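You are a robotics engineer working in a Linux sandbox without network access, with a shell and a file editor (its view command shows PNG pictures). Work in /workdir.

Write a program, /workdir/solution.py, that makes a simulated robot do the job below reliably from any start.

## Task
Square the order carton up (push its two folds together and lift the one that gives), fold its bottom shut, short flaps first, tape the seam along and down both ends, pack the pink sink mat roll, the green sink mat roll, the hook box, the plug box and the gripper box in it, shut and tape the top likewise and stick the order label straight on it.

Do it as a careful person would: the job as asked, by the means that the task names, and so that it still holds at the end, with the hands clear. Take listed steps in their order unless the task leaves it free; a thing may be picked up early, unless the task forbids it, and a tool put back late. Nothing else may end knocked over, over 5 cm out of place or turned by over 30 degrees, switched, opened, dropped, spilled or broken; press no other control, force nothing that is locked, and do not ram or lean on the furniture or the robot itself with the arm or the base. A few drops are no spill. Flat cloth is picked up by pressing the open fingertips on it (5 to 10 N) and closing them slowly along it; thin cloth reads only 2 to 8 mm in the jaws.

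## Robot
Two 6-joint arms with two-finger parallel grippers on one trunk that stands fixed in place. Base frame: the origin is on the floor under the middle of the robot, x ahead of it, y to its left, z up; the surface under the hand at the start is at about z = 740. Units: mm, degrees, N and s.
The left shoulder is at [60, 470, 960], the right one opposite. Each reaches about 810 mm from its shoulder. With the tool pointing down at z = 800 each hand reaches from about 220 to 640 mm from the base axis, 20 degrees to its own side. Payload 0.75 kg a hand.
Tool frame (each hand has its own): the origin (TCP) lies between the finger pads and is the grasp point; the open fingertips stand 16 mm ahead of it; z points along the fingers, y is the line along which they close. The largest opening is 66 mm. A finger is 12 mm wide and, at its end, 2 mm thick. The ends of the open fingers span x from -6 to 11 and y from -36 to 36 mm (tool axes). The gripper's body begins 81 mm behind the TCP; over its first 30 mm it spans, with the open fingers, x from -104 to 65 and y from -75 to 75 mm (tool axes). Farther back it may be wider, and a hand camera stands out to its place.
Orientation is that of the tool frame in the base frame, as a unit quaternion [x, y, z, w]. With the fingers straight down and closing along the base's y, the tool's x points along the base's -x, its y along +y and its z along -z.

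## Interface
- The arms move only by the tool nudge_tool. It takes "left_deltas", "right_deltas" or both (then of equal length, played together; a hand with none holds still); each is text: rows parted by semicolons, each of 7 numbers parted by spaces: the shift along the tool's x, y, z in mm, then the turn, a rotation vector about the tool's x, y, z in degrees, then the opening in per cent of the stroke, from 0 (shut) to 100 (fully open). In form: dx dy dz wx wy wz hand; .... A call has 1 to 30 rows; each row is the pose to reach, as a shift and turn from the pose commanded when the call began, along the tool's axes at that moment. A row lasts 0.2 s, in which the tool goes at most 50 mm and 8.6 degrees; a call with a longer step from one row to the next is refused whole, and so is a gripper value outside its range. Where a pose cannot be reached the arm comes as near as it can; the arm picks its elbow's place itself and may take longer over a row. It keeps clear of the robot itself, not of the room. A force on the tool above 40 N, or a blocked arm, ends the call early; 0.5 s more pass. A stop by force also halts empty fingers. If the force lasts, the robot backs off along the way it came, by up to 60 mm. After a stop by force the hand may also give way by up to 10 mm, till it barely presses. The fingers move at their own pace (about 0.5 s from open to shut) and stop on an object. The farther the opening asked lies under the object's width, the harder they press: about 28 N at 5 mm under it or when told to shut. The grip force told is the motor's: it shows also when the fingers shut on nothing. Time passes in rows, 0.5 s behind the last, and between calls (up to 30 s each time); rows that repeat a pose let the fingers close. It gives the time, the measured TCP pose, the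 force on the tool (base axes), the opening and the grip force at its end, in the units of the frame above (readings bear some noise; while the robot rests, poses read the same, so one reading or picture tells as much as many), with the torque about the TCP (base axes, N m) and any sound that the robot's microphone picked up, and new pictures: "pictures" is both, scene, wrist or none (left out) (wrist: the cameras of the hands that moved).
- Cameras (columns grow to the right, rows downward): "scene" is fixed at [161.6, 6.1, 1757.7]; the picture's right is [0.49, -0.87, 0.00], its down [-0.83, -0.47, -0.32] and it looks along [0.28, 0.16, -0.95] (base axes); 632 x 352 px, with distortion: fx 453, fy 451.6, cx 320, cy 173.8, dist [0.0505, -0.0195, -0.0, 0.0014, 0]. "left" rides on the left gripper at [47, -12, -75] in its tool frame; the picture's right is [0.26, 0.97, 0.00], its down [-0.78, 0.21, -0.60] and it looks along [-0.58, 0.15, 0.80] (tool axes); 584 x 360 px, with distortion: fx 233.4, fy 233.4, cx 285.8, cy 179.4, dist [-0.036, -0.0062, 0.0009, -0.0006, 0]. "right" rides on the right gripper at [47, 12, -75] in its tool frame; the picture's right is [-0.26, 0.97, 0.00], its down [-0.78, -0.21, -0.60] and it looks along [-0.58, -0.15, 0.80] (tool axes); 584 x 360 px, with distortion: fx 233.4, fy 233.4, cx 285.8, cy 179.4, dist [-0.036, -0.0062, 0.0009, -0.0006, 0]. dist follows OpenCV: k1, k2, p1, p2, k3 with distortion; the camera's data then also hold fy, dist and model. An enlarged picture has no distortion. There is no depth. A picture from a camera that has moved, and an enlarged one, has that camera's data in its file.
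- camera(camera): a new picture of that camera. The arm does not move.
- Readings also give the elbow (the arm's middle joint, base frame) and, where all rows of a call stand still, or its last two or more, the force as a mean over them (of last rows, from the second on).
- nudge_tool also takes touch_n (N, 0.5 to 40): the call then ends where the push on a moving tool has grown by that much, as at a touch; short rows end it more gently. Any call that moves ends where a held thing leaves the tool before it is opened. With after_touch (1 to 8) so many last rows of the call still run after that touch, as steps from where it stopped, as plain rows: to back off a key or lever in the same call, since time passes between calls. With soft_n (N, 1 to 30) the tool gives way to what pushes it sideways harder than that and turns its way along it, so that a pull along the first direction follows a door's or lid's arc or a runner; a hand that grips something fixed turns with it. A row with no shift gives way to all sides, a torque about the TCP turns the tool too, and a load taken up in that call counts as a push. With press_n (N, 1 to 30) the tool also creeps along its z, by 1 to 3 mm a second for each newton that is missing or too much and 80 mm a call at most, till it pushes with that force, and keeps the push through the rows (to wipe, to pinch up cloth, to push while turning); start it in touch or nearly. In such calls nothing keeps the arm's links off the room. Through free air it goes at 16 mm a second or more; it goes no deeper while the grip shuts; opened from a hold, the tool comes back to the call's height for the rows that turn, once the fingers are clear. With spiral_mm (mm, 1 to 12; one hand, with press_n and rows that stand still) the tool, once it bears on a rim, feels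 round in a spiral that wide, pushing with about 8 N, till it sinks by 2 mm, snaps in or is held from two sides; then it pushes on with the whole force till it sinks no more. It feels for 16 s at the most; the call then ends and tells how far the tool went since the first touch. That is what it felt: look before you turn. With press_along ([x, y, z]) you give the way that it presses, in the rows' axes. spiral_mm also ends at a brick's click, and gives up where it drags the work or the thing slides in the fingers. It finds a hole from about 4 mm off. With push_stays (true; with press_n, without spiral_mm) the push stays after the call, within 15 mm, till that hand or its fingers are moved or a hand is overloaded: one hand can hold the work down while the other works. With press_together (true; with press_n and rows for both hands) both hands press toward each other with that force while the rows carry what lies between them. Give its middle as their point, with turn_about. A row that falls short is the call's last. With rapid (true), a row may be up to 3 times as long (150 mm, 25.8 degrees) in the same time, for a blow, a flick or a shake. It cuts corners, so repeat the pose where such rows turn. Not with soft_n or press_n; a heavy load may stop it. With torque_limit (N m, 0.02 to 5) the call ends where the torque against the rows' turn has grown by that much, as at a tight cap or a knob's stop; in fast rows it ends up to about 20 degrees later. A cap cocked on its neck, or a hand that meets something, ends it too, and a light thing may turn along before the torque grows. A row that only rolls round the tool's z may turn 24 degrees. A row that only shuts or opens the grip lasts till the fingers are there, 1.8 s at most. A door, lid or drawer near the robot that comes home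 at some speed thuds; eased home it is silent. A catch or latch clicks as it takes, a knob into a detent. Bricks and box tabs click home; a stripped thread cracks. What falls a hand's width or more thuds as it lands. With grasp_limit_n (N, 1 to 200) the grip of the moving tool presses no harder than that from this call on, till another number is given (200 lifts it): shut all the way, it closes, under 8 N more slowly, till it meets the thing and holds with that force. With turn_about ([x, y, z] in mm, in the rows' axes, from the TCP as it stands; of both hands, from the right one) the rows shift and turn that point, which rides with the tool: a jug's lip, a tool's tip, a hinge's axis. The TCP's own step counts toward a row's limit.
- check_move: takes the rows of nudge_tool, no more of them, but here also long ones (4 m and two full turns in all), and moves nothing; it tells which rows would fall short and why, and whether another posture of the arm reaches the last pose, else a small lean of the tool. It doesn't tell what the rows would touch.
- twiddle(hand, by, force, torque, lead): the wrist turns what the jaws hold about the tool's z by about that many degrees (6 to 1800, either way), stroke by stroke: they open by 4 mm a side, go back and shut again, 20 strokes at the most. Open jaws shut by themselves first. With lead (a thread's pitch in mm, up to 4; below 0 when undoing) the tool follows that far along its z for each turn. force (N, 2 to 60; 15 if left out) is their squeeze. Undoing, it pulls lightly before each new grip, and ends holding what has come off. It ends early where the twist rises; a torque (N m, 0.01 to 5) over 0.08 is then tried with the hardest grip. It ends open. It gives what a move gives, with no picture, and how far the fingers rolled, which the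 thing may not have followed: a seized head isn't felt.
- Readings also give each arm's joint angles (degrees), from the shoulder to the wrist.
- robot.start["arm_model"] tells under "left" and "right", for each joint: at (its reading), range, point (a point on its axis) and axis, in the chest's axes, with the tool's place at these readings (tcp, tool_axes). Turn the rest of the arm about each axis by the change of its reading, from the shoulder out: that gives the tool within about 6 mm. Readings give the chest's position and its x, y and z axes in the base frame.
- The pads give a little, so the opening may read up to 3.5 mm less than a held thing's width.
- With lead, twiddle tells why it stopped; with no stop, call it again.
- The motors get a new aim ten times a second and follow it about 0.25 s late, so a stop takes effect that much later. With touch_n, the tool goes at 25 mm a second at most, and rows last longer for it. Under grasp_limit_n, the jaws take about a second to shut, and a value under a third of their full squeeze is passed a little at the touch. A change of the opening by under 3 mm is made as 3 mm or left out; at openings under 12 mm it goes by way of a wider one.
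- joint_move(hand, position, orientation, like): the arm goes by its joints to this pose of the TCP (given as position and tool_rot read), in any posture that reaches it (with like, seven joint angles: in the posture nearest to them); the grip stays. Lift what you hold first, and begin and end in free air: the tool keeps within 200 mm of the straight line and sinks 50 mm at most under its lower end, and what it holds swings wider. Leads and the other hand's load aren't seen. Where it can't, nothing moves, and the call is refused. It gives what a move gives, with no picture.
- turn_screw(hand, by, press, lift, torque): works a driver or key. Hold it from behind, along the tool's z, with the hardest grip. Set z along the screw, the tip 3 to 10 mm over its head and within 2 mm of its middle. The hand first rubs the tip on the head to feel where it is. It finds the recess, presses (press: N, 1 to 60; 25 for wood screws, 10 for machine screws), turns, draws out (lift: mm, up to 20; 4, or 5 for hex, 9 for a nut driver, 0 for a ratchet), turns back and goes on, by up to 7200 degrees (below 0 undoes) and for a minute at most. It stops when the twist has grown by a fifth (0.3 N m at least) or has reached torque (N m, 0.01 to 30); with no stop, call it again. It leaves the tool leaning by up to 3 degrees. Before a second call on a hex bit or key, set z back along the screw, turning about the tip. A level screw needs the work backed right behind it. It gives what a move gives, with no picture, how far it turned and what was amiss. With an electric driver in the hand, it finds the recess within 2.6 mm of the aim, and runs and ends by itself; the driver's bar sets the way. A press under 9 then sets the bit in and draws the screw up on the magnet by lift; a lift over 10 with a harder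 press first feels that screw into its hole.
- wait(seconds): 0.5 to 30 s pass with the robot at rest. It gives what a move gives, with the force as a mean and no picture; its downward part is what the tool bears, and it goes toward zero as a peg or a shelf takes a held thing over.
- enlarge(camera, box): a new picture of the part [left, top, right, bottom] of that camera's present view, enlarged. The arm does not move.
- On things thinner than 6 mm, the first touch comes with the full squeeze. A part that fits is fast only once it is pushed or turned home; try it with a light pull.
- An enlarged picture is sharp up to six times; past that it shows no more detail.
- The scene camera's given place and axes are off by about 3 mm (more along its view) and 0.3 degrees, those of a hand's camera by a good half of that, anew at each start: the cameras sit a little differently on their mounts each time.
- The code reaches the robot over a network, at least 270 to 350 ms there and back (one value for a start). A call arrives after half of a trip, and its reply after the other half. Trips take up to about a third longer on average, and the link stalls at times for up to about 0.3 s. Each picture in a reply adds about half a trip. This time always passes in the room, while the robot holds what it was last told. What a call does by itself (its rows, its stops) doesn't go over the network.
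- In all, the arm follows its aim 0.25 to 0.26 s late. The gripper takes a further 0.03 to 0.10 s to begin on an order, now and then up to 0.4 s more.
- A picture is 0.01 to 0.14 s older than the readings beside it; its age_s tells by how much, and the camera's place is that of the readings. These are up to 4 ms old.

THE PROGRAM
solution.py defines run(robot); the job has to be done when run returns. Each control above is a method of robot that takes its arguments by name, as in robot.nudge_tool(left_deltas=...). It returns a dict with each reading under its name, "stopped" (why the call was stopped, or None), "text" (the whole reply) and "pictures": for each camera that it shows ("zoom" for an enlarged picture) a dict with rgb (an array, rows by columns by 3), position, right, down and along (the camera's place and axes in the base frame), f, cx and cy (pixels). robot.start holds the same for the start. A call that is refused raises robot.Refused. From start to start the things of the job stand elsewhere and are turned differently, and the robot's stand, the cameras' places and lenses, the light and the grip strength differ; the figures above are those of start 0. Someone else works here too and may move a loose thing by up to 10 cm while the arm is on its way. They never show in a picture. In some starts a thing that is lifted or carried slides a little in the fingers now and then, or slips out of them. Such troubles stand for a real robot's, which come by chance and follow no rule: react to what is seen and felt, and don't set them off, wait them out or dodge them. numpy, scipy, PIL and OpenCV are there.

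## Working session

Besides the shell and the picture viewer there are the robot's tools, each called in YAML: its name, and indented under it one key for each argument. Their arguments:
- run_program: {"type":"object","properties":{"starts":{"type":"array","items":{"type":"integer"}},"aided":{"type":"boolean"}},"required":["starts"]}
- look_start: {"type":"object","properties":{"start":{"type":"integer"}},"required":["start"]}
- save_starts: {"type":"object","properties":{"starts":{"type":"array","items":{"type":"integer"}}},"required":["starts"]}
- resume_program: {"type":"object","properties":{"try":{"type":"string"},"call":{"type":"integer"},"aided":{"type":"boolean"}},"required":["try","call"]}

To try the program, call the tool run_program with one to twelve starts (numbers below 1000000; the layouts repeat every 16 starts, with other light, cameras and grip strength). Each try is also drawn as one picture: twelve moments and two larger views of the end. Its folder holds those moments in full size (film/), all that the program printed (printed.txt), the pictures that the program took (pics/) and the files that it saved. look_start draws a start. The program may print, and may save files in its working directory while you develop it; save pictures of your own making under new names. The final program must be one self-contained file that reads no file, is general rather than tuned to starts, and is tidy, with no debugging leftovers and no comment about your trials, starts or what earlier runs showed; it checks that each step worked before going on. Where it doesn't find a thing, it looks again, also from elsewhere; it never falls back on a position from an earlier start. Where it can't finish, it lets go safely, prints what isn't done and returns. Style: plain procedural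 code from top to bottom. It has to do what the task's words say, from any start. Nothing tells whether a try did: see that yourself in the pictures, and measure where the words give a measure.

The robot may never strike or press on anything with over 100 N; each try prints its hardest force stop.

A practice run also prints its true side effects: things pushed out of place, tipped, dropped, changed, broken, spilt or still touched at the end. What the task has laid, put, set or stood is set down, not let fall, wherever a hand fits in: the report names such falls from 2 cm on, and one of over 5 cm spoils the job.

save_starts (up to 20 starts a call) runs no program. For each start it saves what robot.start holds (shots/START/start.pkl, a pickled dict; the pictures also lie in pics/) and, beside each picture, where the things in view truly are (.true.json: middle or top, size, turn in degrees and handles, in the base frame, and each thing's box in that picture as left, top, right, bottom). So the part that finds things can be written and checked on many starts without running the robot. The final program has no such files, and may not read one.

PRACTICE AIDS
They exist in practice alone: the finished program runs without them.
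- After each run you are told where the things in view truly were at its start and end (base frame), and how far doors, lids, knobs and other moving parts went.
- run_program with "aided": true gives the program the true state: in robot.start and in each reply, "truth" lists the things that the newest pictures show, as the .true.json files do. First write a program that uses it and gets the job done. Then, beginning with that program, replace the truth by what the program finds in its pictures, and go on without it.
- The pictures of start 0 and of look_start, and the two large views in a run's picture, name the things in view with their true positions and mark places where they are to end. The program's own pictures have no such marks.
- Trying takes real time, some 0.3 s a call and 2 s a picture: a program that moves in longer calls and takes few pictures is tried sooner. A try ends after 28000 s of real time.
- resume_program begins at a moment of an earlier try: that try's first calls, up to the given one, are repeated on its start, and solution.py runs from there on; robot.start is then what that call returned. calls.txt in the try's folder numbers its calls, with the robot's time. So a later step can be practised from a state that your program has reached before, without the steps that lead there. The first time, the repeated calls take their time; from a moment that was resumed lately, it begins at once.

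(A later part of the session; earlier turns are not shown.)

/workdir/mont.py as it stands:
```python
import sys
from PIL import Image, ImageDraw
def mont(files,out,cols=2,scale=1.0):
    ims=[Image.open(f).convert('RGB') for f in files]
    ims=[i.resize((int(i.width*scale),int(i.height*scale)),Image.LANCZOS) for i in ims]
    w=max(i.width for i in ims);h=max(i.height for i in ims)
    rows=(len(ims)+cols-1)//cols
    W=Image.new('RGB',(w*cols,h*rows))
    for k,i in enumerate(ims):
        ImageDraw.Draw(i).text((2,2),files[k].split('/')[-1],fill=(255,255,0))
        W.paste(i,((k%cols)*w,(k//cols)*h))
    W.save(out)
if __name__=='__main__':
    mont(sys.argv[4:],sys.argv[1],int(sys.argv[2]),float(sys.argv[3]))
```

View /workdir/pics/m.png

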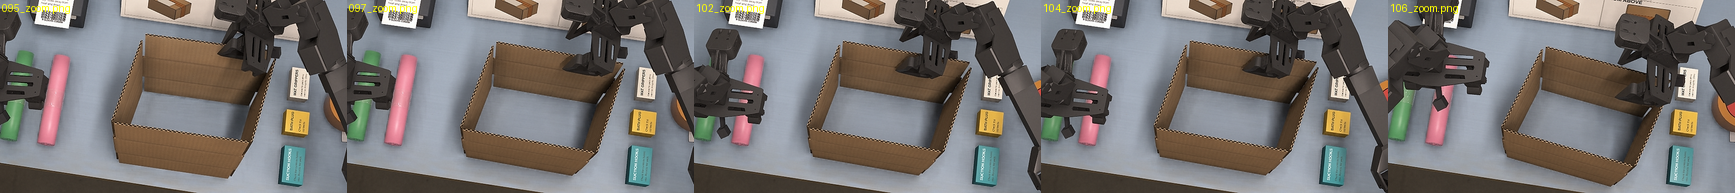

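```bash
cd /workdir; ls; cat b.sh last.sh; cat dev/lib.py
```

```text
b.sh
dev
last.sh
mont.py
pics
runs
shots
solution.py
start0
#!/bin/bash
cd /workdir; cat dev/${LIB:-lib}.py dev/$1.py > solution.py
if [ -n "$2" ]; then python3 - $2 $3 >> solution.py <<'P'
import sys,glob,pickle,base64,zlib
D=glob.glob(f'runs/{sys.argv[1]}*')[0]
f=glob.glob(f'{D}/**/ck_{sys.argv[2]}.pkl',recursive=True)[0]
b=open(f,'rb').read(); t=pickle.loads(b)['time']
c=min((abs(float(l.split()[1])-t),int(l.split()[0])) for l in open(D+'/calls.txt') if 'wait' in l)
print('CK=%r'%base64.b64encode(zlib.compress(b)).decode())
print(D,'call',c[1],file=sys.stderr)
P
fi
#!/bin/bash
# print the log of the newest run and make a montage of its pictures
cd /workdir; D=$(ls -dt runs/* | head -1); echo $D; cut -c1-${W:-260} $(find $D -name log.txt) | tail -n ${N:-200}
F=$(ls $D/pics/*.png | grep -v '/000_' | grep -E "${G:-zoom}" | tail -n ${1:-12})
[ -n "$F" ] && python3 mont.py pics/m.png ${C:-3} ${SC:-0.8} $F
import numpy as np, json, cv2
from scipy.spatial.transform import Rotation as Rot
A=lambda *v: np.array(v[0] if len(v)==1 else v,float)
unit=lambda v: A(v)/np.linalg.norm(v)
X,Y,Z=np.eye(3)
rad=np.radians
def turn(axis,deg): return Rot.from_rotvec(unit(axis)*rad(deg)).as_matrix()
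def frame(z,x):
    z=unit(z); x=unit(A(x)-(A(x)@z)*z); return np.column_stack([x,np.cross(z,x),z])
def quat(R): return [float(v) for v in Rot.from_matrix(R).as_quat()]
def rotvec(R): return np.degrees(Rot.from_matrix(R).as_rotvec())
def px(p,P):
    d=np.array(P,float)-p['position']; z=d@p['along']
    return np.array([p['cx']+p['f']*(d@p['right'])/z, p['cy']+p['f']*(d@p['down'])/z])
S=dict(cmd={},grip={},last=None)
HANDS=('left','right')
def init(robot):
    S['robot']=robot; S['last']=robot.start
    for h in HANDS:
        S['cmd'][h]=pose(h); S['grip'][h]=100 if robot.start[h+'_gripper_width']>30 else 0
def pose(h):
    r=S['last']; return A(r[h+'_position']),Rot.from_quat(r[h+'_tool_rot']).as_matrix()
def force(h): return A(S['last'].get(h+'_mean force',S['last'][h+'_force']))
def width(h): return S['last'][h+'_gripper_width']
def jump(h,p,R,like=None):
    kw={} if like is None else dict(like=list(map(float,like)))
    S['last']=S['robot'].joint_move(hand=h,position=list(map(float,p)),orientation=quat(R),**kw); S['cmd'][h]=(A(p),R)
    if S['last']['stopped']: print('JUMP STOP',h,S['last']['stopped'])
def between(a,b,t): return a[0]+(b[0]-a[0])*t, a[1]@Rot.from_rotvec(rad(rotvec(a[1].T@b[1]))*t).as_matrix()
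def move(step=30,deg=7,hold=0,pictures=None,opts={},**ways):
    """ways: hand -> list of (p,R[,grip]); all hands pass their waypoints together"""
    n=max(len(w) for w in ways.values()); rows={h:[] for h in ways}
    cur={h:S['cmd'][h] for h in ways}; g=dict(S['grip'])
    for k in range(n):
        tgt={}
        for h,w in ways.items():
            q=w[min(k,len(w)-1)]; tgt[h]=(A(q[0]),q[1])
            if len(q)>2: g[h]=q[2]
        m=max(1,*[int(np.ceil(max(np.linalg.norm(tgt[h][0]-cur[h][0])/step,np.linalg.norm(rotvec(cur[h][1].T@tgt[h][1]))/deg))) for h in ways])
        for i in range(1,m+1):
            for h in ways: rows[h].append((*between(cur[h],tgt[h],i/m),g[h]))
        cur=tgt
    for h in ways: rows[h]+=[rows[h][-1]]*hold
    N=len(next(iter(rows.values())))
    for i in range(0,N,30):
        kw=dict(opts)
        for h in ways:
            p0,R0=S['cmd'][h]
            kw[h+'_deltas']=';'.join(' '.join('%.2f'%v for v in (*(R0.T@(p-p0)),*rotvec(R0.T@R),gg)) for p,R,gg in rows[h][i:i+30])
        if pictures and i+30>=N: kw['pictures']=pictures
        r=S['last']=S['robot'].nudge_tool(**kw)
        for h in ways:
            p,R,gg=rows[h][i:i+30][-1]; S['cmd'][h]=(p,R); S['grip'][h]=gg
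        if 'short' in r['text'] or 'reach' in r['text']: print('TEXT',r['text'][:300])
        if r['stopped']:
            print('STOP',r['stopped'])
            for h in ways: S['cmd'][h]=pose(h)
            return False
    return True
def grip(h,g,**opts): return move(hold=1,opts=opts,**{h:[(*S['cmd'][h],g)]})
def wait(t): S['last']=S['robot'].wait(seconds=t)
def snap(P=(440,40,800),w=130):
    p=S.setdefault('scene',None) or S['robot'].camera(camera='scene')['pictures']['scene']; S['scene']=p
    c=px(p,P); H,W=p['rgb'].shape[:2]; w=w*p['f']/474*1350/np.linalg.norm(p['position']-A(P))
    r=S['robot'].enlarge(camera='scene',box=[int(max(0,c[0]-w)),int(max(0,c[1]-w*.56)),int(min(W,c[0]+w)),int(min(H,c[1]+w*.56))])
    S['last']={**S['last'],'truth':r.get('truth',[])}
    return r['pictures']['zoom']
def truth(): return {t['name'].replace('order carton ',''):t for t in S['last'].get('truth',[])}
def f1(v): return np.round(A(v),1).tolist()
def log(tag,hands=HANDS,full=False):
    s=f"{tag} t={S['last'].get('time_s')}"
    for h in hands:
        p,R=pose(h); s+=f" | {h[0]} p={np.round(p).astype(int).tolist()} e={np.round(p-S['cmd'][h][0]).astype(int).tolist()} F={np.round(force(h)).astype(int).tolist()} w={width(h)}"
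    T=truth()
    s+=' || '+' '.join(f"{''.join(w[:2] for w in k.split()[:2])}={t['now']:.0f}" for k,t in sorted(T.items()) if 'now' in t and 'door' not in k)
    if 'inside' in T: s+=f" in={np.round(T['inside']['top']).astype(int).tolist()},{T['inside']['yaw']}"
    if S['last'].get('sound'): s+=' SOUND '+str(S['last']['sound'])
    print(s)
import pickle,base64,zlib
_log=open('log.txt','w')
def print(*a): _log.write(' '.join(map(str,a))+'\n'); _log.flush()
def ck(name):
    wait(0.5)
    d={k:v for k,v in S.items() if k not in('robot','last')}; d['time']=S['last']['time_s']
    if d.get('scene'): d['scene']={**d['scene'],'rgb':np.zeros(d['scene']['rgb'].shape,np.uint8)}
    pickle.dump(d,open(f'ck_{name}.pkl','wb'))
def resume(robot):
    S.update(pickle.loads(zlib.decompress(base64.b64decode(CK)))); S['robot']=robot; S['last']=robot.start
tip=lambda P,R,*g: (A(P)-16*R[:,2],R,*g)
LIMITS=np.array([[-175,175],[-104,70],[2,178],[-175,175],[-105,126],[-175,175]],float)
def ik(h,p,R,flip=False):
    """joint readings (6) for a TCP pose, None if the wrist is out of reach"""
    s=1 if h=='left' else -1
    w=A(p)-199.7*R[:,2]-A(60,470*s,960)
    az=np.arctan2(w[1],w[0]); r=np.hypot(w[0],w[1]); d=np.linalg.norm(w)
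    if d>605: return None
    up=np.arctan2(r,w[2])-np.arccos((305.9**2+d*d-300**2)/(2*305.9*d))
    fo=np.arctan2(r-305.9*np.sin(up),w[2]-305.9*np.cos(up))
    q2=np.degrees(up)-11.22; q4=np.degrees(fo)-q2
    F=turn(Z,np.degrees(az))@turn(Y,np.degrees(fo))
    a,b,c=Rot.from_matrix(F.T@R).as_euler('ZYZ',degrees=True)
    if flip: a,b,c=a+180,-b,c+180
    wrap=lambda v:(v+180)%360-180
    return A(-s*np.degrees(az),q2,q4,-s*wrap(a),b,-s*wrap(c))
def margin(q): return -999 if q is None else min((q-LIMITS[:,0]).min(),(LIMITS[:,1]-q).min())
def jumpq(h,p,R,flip=False):
    q=ik(h,p,R,flip); jump(h,p,R,None if q is None else np.insert(q,2,0))
def gunlog(tag):
    t=truth().get('red tape gun'); p,R=pose('right')
    log(tag,['right'])
    print('     rot err',f1(rotvec(S['cmd']['right'][1].T@R)),'T',S['last']['right_wrist_torque'],{k:v for k,v in (t or {}).items() if k not in('name','box','size','foot_top_z')}, 'handle in tool',f1(R.T@(A(t['handles'][0])-p)) if t else '', 'centre',f1(R.T@(A(t['centre'])-p)) if t else '')
def hcam(h):
    r=S['robot'].camera(camera=h); S['last']={**S['last'],'truth':r.get('truth',[])}; return r['pictures'][h]
def lagged(h,p,R,*g):
    """command that would put the reading at p,R if the present lag stays"""
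    cp,cR=S['cmd'][h]; mp,mR=pose(h); return (A(p)+cp-mp,cR@mR.T@R,*g)
def camlook(hand,C,T,roll=0):
    s=1 if hand=='left' else -1
    Rc=np.column_stack([unit([0.26*s,0.97,0]),unit([-.78,.21*s,-.6]),unit([-.58,.15*s,.8])])
    a=unit(A(T)-A(C)); dn=unit(Z-(Z@a)*a); rt=np.cross(dn,a)
    Rw=turn(a,roll)@np.column_stack([rt,dn,a])
    R=Rot.from_matrix(Rw@Rc.T).as_matrix()
    return A(C)-R@A(47,-12*s,-75),R
def hzoom(h,P,w):
    p0,R=pose(h); s=1 if h=='left' else -1
    p=dict(position=p0+R@A(47,-12*s,-75),right=R@unit([0.26*s,0.97,0]),down=R@unit([-.78,.21*s,-.6]),along=R@unit([-.58,.15*s,.8]),f=233.4,cx=285.8,cy=179.4)
    c=px(p,P)
    try:
        r=S['robot'].enlarge(camera=h,box=[int(max(0,c[0]-w)),int(max(0,c[1]-w*.6)),int(min(584,c[0]+w)),int(min(360,c[1]+w*.6))])
        S['last']={**S['last'],'truth':r.get('truth',[])}
        return r['pictures']['zoom']
    except S['robot'].Refused as e: print(e)
def carton():
    """true centre and axes (long, short, toward bottom) from the truth"""
    T=truth(); out={}
    for k,t in T.items():
        if 'flap' in k: out[k]=(A(t['pivot']),A(t['axis']),A(t['centre']))
    return out
class Flap:
    """hinge point H, inward direction n, side t toward which the wrist tilts"""
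    def __init__(f,H,n,t,s,tilt,cam): f.H=A(H)+s*A(t); f.n=A(n); f.t=A(t); f.tilt=tilt; f.cam=cam
    def d(f,a): return np.sin(rad(a))*f.n+np.cos(rad(a))*Z
    def R(f,a,b=None):
        b=rad(f.tilt if b is None else b); d=f.d(a)
        return frame(-np.cos(b)*d-np.sin(b)*f.t,f.cam*(np.cos(b)*f.t-np.sin(b)*d))
    def pinch(f,a,g=0,r=64): return f.H+r*f.d(a),f.R(a),g
    def push(f,a,lean,g,r=55,b=None,out=2):
        R=f.R(lean,b); return f.H+r*f.d(a)+out*f.d(a-90)-16*R[:,2]+33*g/100*f.d(lean+90),R,g
def up(w,dz=7): return (w[0]+dz*Z,*w[1:])
def back(w,d): return (w[0]-d*w[1][:,2],*w[1:])
def go(h,*ws,**k): return move(**{h:[up(w) for w in ws]},**k)
def here(h,*g): return (S['cmd'][h][0]-7*Z,S['cmd'][h][1],*g)
def where():
    """carton centre and yaw from the truth"""
    T=truth(); out=[]
    for k,t in T.items():
        if 'pivot' in t and ('wall' in k): out.append(f"{k[:2]}W{np.round(t['centre']).astype(int).tolist()}")
    return ' '.join(out)
def L(tag):
    snap(); log(tag); print('     ',where())
```

```bash
cd /workdir; cat dev/e13.py; cat dev/model.py; ls dev; ls -d */ | head -50
```

```text
def run(robot):
    resume(robot)
    p,R=S['cmd']['right']; H=A(485,-5,927); c0=A(400,-5,927)
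    T=turn(Y,10); p1=H+T@(p-H)+A(0,0,35); R1=T@R
    ws=[(p1,R1)]
    for k in range(1,7):
        M=turn(Z,-15*k); ws.append((c0+M@(p1-c0)+A(0,5,0)*k/6,M@R1))
    ws.append((c0+M@(p-c0)+A(0,5,4),M@R))
    move(left=[([330,300,1080],frame([0,-.3,-1],-X),100)])
    move(step=15,deg=4,hold=1,right=ws); L('yawed')
    grip('right',100); L('free')
    ck('d')
    C=A(400,0,923)
    fl={'left':Flap(C+A(0,86.5,4),Y,-X,0,10,1),'right':Flap(C+A(0,-86.5,4),-Y,-X,0,10,1)}
    def both(f,**k): move(**{h:[up(w) for w in f(fl[h])] for h in HANDS},**k)
    both(lambda f:[up(f.push(0,10,100,out=25),70)])
    both(lambda f:[f.push(0,10,100,out=25)],step=15); L('astride')
    both(lambda f:[f.push(a,np.interp(a,[0,60,110],[10,25,25]),100) for a in range(0,111,10)],step=10,hold=1); L('spread')
    both(lambda f:[f.push(a,25,100,out=10) for a in (90,60,30)]+[up(f.push(30,25,100,out=10),80)]); L('rel')
    ck('e')
"""offline clearance model: gripper point clouds against boxes"""
import numpy as np, itertools, os
os.chdir('/tmp')
exec(open('/workdir/dev/lib.py').read().split('import pickle,base64')[0])
src=open('/workdir/dev/lib.py').read(); exec(src[src.index('tip=lambda'):src.index('def gunlog')])
def boxpts(lo,hi,step=9):
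    g=[np.linspace(l,h,max(2,int(np.ceil((h-l)/step))+1)) for l,h in zip(lo,hi)]
    P=np.array(list(itertools.product(*g))); on=((P==lo)|(P==hi)).any(1); return P[on]
def parts(h,g):
    s=1 if h=='left' else -1; w=33*g/100; out={}
    F=[]
    for z in np.arange(16,-74,-6.):
        t=min(1,(16-z)/66); x0,x1=-6-24*t,11+19*t; th=2+30*t
        for x in np.linspace(x0,x1,5):
            for y in (0,th/2,th): F.append((x,w+y,z))
    F=np.array(F); out['f+']=F; out['f-']=F*[1,-1,1]
    out['rail']=boxpts((-25,-76,-105),(25,76,-73))
    out['d405']=np.vstack([boxpts((-104,-22,-140),(-60,22,-90)),boxpts((-60,-15,-135),(-25,15,-105))])
    out['cam']=boxpts((25,-12*s-12,-100),(68,-12*s+12,-72))
    out['body']=boxpts((-35,-35,-235),(35,35,-105),14)
    return out
def cloud(h,p,R,g=0):
    out={k:v@R.T+p for k,v in parts(h,g).items()}
    q=ik(h,p,R)
    if q is not None:
        s=1 if h=='left' else -1; w=p-199.7*R[:,2]; az=rad(-s*q[0]); fo=rad(q[1]+q[2])
        d=A(np.cos(az)*np.sin(fo),np.sin(az)*np.sin(fo),np.cos(fo)); F=frame(d,Z+.01*X)
        out['arm']=boxpts((-22,-25,-300),(22,25,0),16)@F.T+w
    return out
def boxdist(P,c,M,half):
    d=np.abs((P-c)@M)-half; return (np.linalg.norm(np.maximum(d,0),axis=1)+np.minimum(d.max(1),0)).min()
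def panels(C,ang,M=np.eye(3)):
    """C: centre of the short hinge plane; ang: near, far, left, right flap angles"""
    out={}
    for k,n,dist,half,dz,a in (('near',X,122,81,0,ang[0]),('far',-X,122,81,0,ang[1]),('left',-Y,86.5,121,4,ang[2]),('right',Y,86.5,121,4,ang[3])):
        n=M@n; H=C-n*dist+dz*Z; d=np.sin(rad(a))*n+np.cos(rad(a))*Z; t=np.cross(Z,n)
        out[k+'F']=(H+43*d,np.column_stack([d,t,np.cross(d,t)]),A(43,half,2))
        out[k+'W']=(H-50*Z,np.column_stack([Z,t,n]),A(50,half+4,2))
    out['table']=(A(600,0,690),np.eye(3),A(335,600,50)); out['plat']=(A(0,0,700),np.eye(3),A(185,600,133))
    return out
def check(tag,poses,boxes,skip=(),lim=20):
    from scipy.spatial import cKDTree
    cl={h:cloud(h,*v) for h,v in poses.items()}; res=[]
    for h,c in cl.items():
        for k,P in c.items():
            for b,B in boxes.items():
                if (h[0]+k[0],b) in skip: continue
                d=boxdist(P,*B)
                if d<lim: res.append((round(d),f'{h[0]}.{k}-{b}'))
    if len(cl)==2:
        for k,P in cl['left'].items():
            T=cKDTree(P)
            for j,Q in cl['right'].items():
                d=T.query(Q)[0].min()
                if d<lim+10: res.append((round(d),f'l.{k}-r.{j}'))
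    rs=' '.join(f"{h[0]}:{np.linalg.norm(v[0]-199.7*v[1][:,2]-A(60,470 if h=='left' else -470,960)):.0f}{'' if ik(h,*v[:2]) is None else np.round(ik(h,*v[:2])[3:]).astype(int).tolist()}" for h,v in poses.items())
    print(tag,rs,' '.join(f'{n}={d}' for d,n in sorted(res)[:5]))
base0.py
e1.py
e10.py
e11.py
e12.py
e13.py
e2.py
e3.py
e4.py
e5.py
e6.py
e7.py
e8.py
e9.py
flap.py
kin.py
lib.py
model.py
ortho.py
dev/
pics/
runs/
shots/
start0/
```

```bash
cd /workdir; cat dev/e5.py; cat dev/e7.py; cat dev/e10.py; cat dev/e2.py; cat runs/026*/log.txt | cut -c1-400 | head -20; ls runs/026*
```

```text
def run(robot):
    resume(robot)
    piv=A(405.5,30,915); d=turn(Z,-2)@-X; ax=turn(Z,-2)@Y; n=np.cross(ax,d)
    M0=np.column_stack([d,ax,n])
    C0=piv-50*d-85*n
    zt=unit(-d*np.cos(rad(35))+ax*np.sin(rad(35)))
    R0=frame(zt,-ax); P0=piv+62*d-30*ax
    jumpq('left',[300,330,1000],frame([0,-.5,-1],-Y))
    move(right=[(S['cmd']['right'][0]+A(0,-60,150),S['cmd']['right'][1])]); jumpq('right',P0-60*zt+A(0,-100,150),R0); move(right=[(P0-60*zt+150*Z,R0),(P0-60*zt+10*Z,R0,100)]); log('pre')
    move(step=12,hold=1,right=[lagged('right',P0,R0,70)]); log('at')
    grip('right',0); log('grip')
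    pl=M0.T@(P0-C0); Rl=M0.T@R0
    for k in range(1,7):
        t=k/6
        M=turn(Y,90*t)@turn(Z,2*t)@M0
        h=max(abs(M[2,0])*137+abs(M[2,2])*87+abs(M[2,1])*120,0)
        C=A(C0[0]+(400-C0[0])*min(1,2*t),C0[1]*(1-t),740+h+14)
        print(ik('right',C+M@pl,M@Rl))
        move(step=15,deg=5,right=[(C+M@pl,M@Rl)]); log(f'k{k}',['right'])
        if k%2==0: snap()
    move(step=8,right=[(C+M@pl-10*Z,M@Rl)]); grip('right',60); move(right=[(S['cmd']['right'][0]-60*(M@Rl)[:,2],M@Rl)])
    snap(); log('up'); print({k:[f1(a) for a in v] for k,v in carton().items()})
    ck('d')
def run(robot):
    resume(robot)
    piv=A(405.5,30,915); d=turn(Z,-2)@-X; ax=turn(Z,-2)@Y; n=np.cross(ax,d)
    M0=np.column_stack([d,ax,n])
    C0=piv-50*d-85*n
    zt=unit(-d*np.cos(rad(35))+ax*np.sin(rad(35)))
    R0=frame(zt,-ax); P0=piv+62*d-30*ax
    jumpq('left',[300,330,1000],frame([0,-.5,-1],-Y))
    move(right=[(S['cmd']['right'][0]+A(0,-60,150),S['cmd']['right'][1])]); jumpq('right',P0-60*zt+A(0,-100,150),R0); move(right=[(P0-60*zt+150*Z,R0),(P0-60*zt+10*Z,R0,100)]); log('pre')
    move(step=12,hold=1,right=[lagged('right',P0,R0,70)]); log('at')
    grip('right',0); log('grip')
    pl=M0.T@(P0-C0); Rl=M0.T@R0
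    for k in range(1,7):
        t=k/6
        M=turn(Y,90*t)@turn(Z,2*t)@M0
        h=max(abs(M[2,0])*137+abs(M[2,2])*87+abs(M[2,1])*120,0)
        C=A(C0[0]+(400-C0[0])*min(1,2*t),C0[1]*(1-t),740+h+14)
        move(step=15,deg=5,right=[(C+M@pl,M@Rl)])
    move(step=8,right=[(C+M@pl-10*Z,M@Rl)]); snap(); log('up'); ck('d')
    C=A(400,-5,923)
    def push(th,r,lean,x,out=0,s=1):
        return tip(C+A(x,s*(122-r*np.sin(rad(th))+out*np.cos(rad(th))),6+r*np.cos(rad(th))+out*np.sin(rad(th))),turn(X,-s*lean)@frame(-Z,-s*Y),0)
    w=push(0,60,60,60,70)
    move(left=[(w[0]+A(0,40,40),w[1],0),w])
    lean=lambda th: np.interp(th,[0,90,135],[60,45,20])
    xx=lambda th: np.interp(th,[0,30,70],[62,55,0])
    def go(ths,out=0,step=8): move(step=step,hold=1,left=[push(th,55,lean(th),xx(th),out) for th in ths])
    for top in (90,112,135):
        for th in np.linspace(top-30 if top>90 else 0,top,3 if top>90 else 7): go([th],0); log(f'th{th}')
        snap()
        go(np.linspace(top,20,6)[1:],8,12); log('rel')
        wait(5); log('rel')
        snap()
    ck('e')
def run(robot):
    resume(robot)
    C=A(403,-8,923)
    p,R=S['cmd']['right']; grip('right',60)
    move(right=[(p-70*R[:,2]+A(0,0,10),R)]); log('rfree')
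    RB=turn(X,60)@frame(-Z,Y)
    move(right=[(A(430,-200,1060),turn(X,35)@frame(-Z,-X)),tip(C+A(0,-170,50),RB,100),tip(C+A(0,-140,-8),RB,100)]); 
    move(step=6,right=[tip(C+A(0,-121,-8),RB,100)]); log('back'); snap()
    ck('f')
    H=C+122*Y
    def push(al,lean,r=62,b=20,x=15,g=100,out=0):
        M=turn(X,al); R=turn(X,lean)@turn(Y,-b)@frame(-Z,-X)
        P=H+M@A(x,2+out,r)+A(0,-5,6)
        return P-R@A(0,33*g/100,16),R,g
    move(step=10,deg=4,hold=2,left=[push(42,35,r=55)]); log('open')
    lean=lambda al: np.interp(al,[40,90,135],[30,-10,-15])
    def go(ths,out=0,step=8): move(step=step,deg=5,hold=1,left=[push(th,lean(th),55,out=out) for th in ths])
    for top in (90,112,135):
        for th in np.linspace(top-36,top,4): go([th],0); log(f'th{th}')
        snap()
        go(np.linspace(top,55,4)[1:],20,12); log('rel')
        wait(8); log('rel')
    snap()
    ck('g')
F=np.diag([-1,1,-1])
def gun(P,lean):
    G=turn(Y,-lean)@np.column_stack([-Z,X,-Y]); return A(P)+G@A(-188,33,-4),G@F
def run(robot):
    init(robot)
    G0=turn(Z,5); R=G0@F; P=A(411,-379.5,767)
    jumpq('left',[380,330,950],frame([0,-1,-.5],Z))
    jumpq('right',P+150*Z,R); move(right=[(P+40*Z,R,80)]); move(step=10,right=[(P,R)],hold=1); gunlog('at')
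    grip('right',0); gunlog('grip')
    roller=pose('right')[0]-G0@A(-188,33,-4)
    for a in (8,20,35,50,62):
        G=turn([np.cos(rad(30)),np.sin(rad(30)),0],a)@G0
        c=A(roller[0]-a*.5,roller[1],740+12*np.sin(rad(a))+29*np.cos(rad(a)))
        move(step=10,deg=4,right=[lagged('right',c+G@A(-188,33,-4),G@F)],hold=1); gunlog(f'a{a}')
    snap([500,-380,800],110)
    G=turn([np.cos(rad(30)),np.sin(rad(30)),0],80)@G0
    move(step=20,deg=5,right=[(c+A(-30,0,80)+G@A(-188,33,-4),G@F),gun([500,-330,860],0),gun([520,-60,800],0)],hold=1); gunlog('up');snap([450,-100,900],110); hcam('left')
    ck('g')
    move(left=[tip([440,130,800],turn(X,-20)@frame(-Z,-Y)),tip([440,130,740],turn(X,-20)@frame(-Z,-Y))])
    for z in (780,765,750):
        move(step=5,right=[gun([520,-60,z],10)],hold=1); gunlog(f'z{z}')
    snap([470,-60,780],70)
    for x in (500,480,440,400):
        move(step=5,right=[gun([x,-60,750],20)],hold=1); gunlog(f'x{x}')
    snap([470,-60,780],70)
    ck('h')
TEXT time_s: 125.0
left_position: [327.9, 302.4, 1073.8]
left_tool_rot: [-0.008, 0.99, -0.14, -0.009]
left_force: [-3.6, 2.8, -2.8]
left_wrist_torque: [-0.03, -0.01, 0.07]
left_gripper_width: 65.9
left_finger_force: 0.1
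left_joint angles: [22.5, -12.5, 0.0, 102.5, 15.3, 84.8, 22.7]
left_elbow: [54.0, 473
yawed t=126.0 | l p=[328, 302, 1074] e=[-2, 2, -6] F=[-3, 1, -2] w=65.9 | r p=[492, -29, 1008] e=[117, 56, 11] F=[-5, -4, -2] w=2.3 || babo=-4 bato=0 bawa=100 frbo=1 lebo=-0 lewa=80 ribo=0 riwa=80 in=[398, 25, 940],-90.0
      baW[478, -5, 889] riW[393, -112, 899] leW[393, 131, 893]
free t=128.1 | l p=[328, 302, 1074] e=[-2, 2, -6] F=[-2, 1, -2] w=65.9 | r p=[493, -28, 1006] e=[118, 56, 9] F=[-1, -1, 0] w=65.9 || babo=-2 bato=1 bawa=100 frbo=1 lebo=-0 lewa=80 ribo=0 riwa=80 in=[396, 22, 921],-92.0
      baW[480, -11, 876] riW[391, -115, 876] leW[398, 128, 876]
TEXT time_s: 130.9
left_position: [334.9, 278.5, 1072.1]
left_tool_rot: [-0.001, 0.991, -0.133, -0.001]
left_force: [-3.5, 2.9, -2.5]
left_wrist_torque: [0.0, 0.09, -0.07]
left_gripper_width: 65.9
left_finger_force: 0.0
calls.txt
ck_d.pkl
ck_e.pkl
film
film.png
log.txt
pics
printed.txt
solution.py
```

View /workdir/start0/pics/000_scene.png

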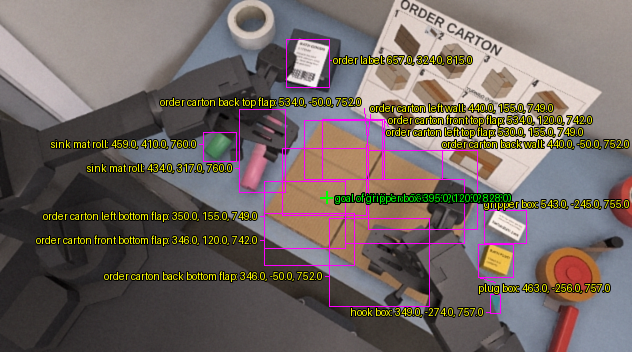

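```bash
cd /workdir; ls pics | head -80; ls runs; ls runs/00[1-4]*/pics | head -80
```

```text
all0.png
all1.png
m.png
o.png
o5.png
o7.png
002_start1
003_start15
004_start15
005_start15
006_start15
007_start15
008_start15
009_start15
010_start15
011_start15
012_start15
013_start15
014_start15
015_start15
016_start15
017_start15
018_start15
019_start15
020_start15
021_start15
022_start15
023_start15
024_start15
025_start15
026_start15
runs/002_start1/pics:
000_left.json
000_left.png
000_right.json
000_right.png
000_scene.json
000_scene.png

runs/003_start15/pics:
000_left.json
000_left.png
000_right.json
000_right.png
000_scene.json
000_scene.png
003_scene.json
003_scene.png
004_zoom.json
004_zoom.png
005_zoom.json
005_zoom.png
006_zoom.json
006_zoom.png
007_zoom.json
007_zoom.png
008_zoom.json
008_zoom.png
009_zoom.json
009_zoom.png
010_zoom.json
010_zoom.png
011_zoom.json
011_zoom.png
012_zoom.json
012_zoom.png

runs/004_start15/pics:
000_left.json
000_left.png
000_right.json
000_right.png
000_scene.json
000_scene.png
003_right.json
003_right.png
004_zoom.json
004_zoom.png
005_zoom.json
005_zoom.png
008_right.json
008_right.png
009_zoom.json
009_zoom.png
010_zoom.json
010_zoom.png
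012_right.json
012_right.png
013_zoom.json
013_zoom.png
016_right.json
016_right.png
017_zoom.json
017_zoom.png
018_zoom.json
018_zoom.png
019_right.json
019_right.png
023_left.json
023_left.png
024_zoom.json
024_zoom.png
026_left.json
026_left.png
027_zoom.json
027_zoom.png
```

```bash
cd /workdir; python3 mont.py pics/m.png 3 0.9 runs/003_start15/pics/*zoom.png
```

```text
(no output)
```

View /workdir/pics/m.png

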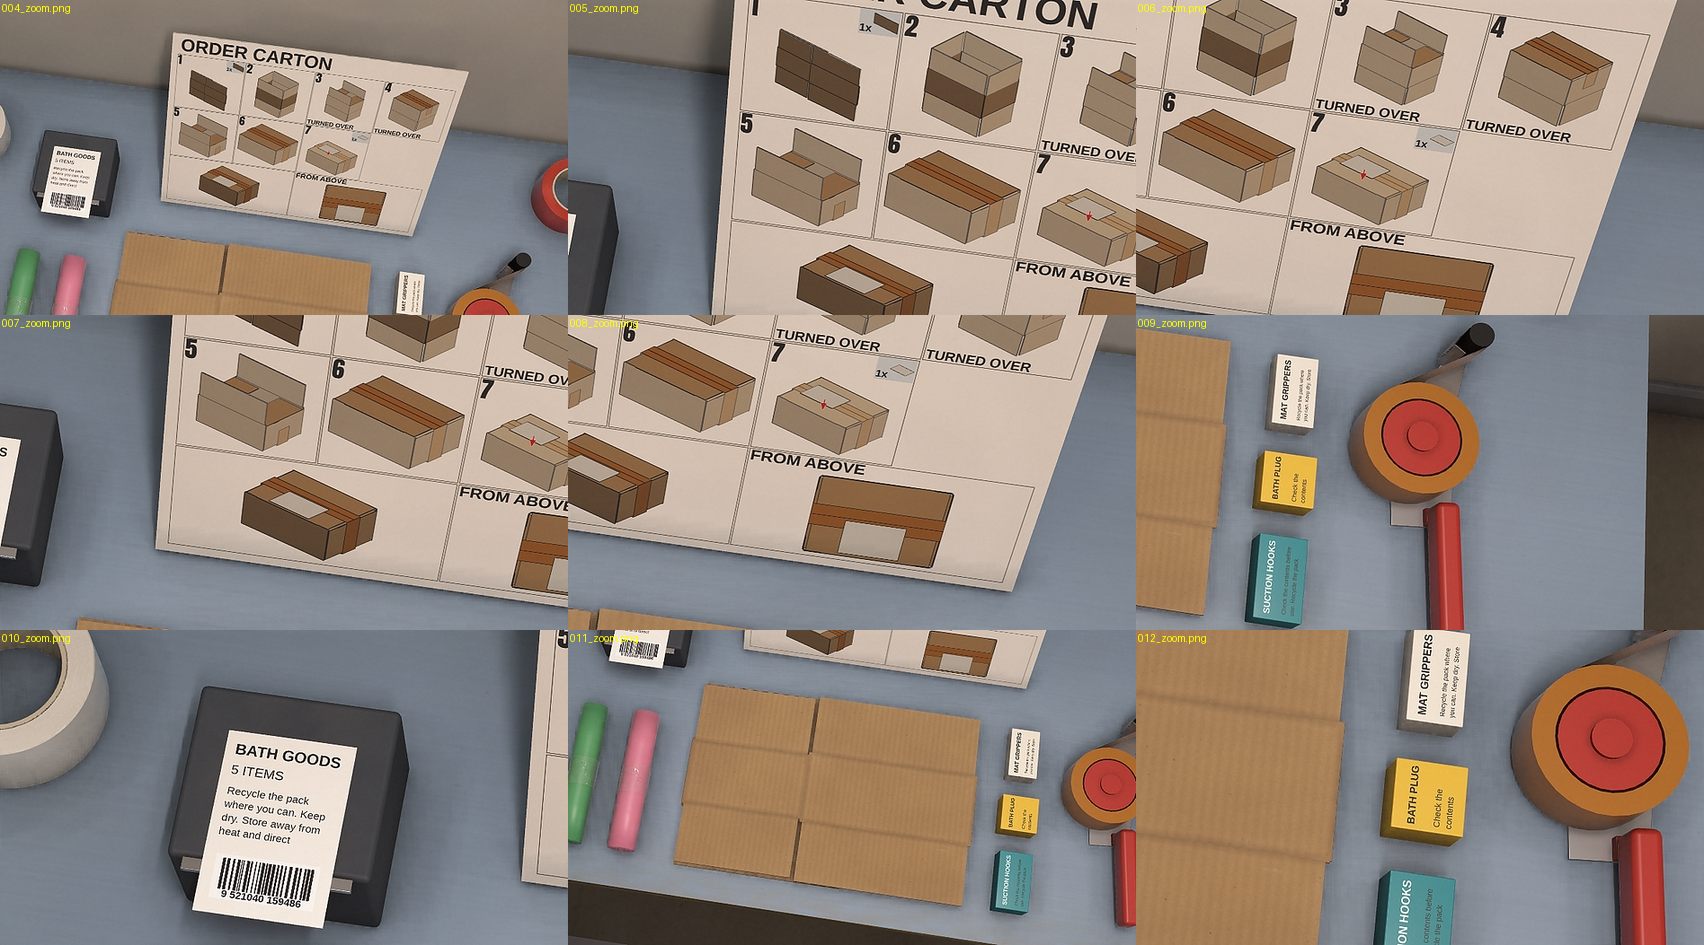

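```bash
cd /workdir; python3 mont.py pics/m.png 3 1.0 $(ls runs/004_start15/pics/*zoom.png | head -9)
```

```text
(no output)
```

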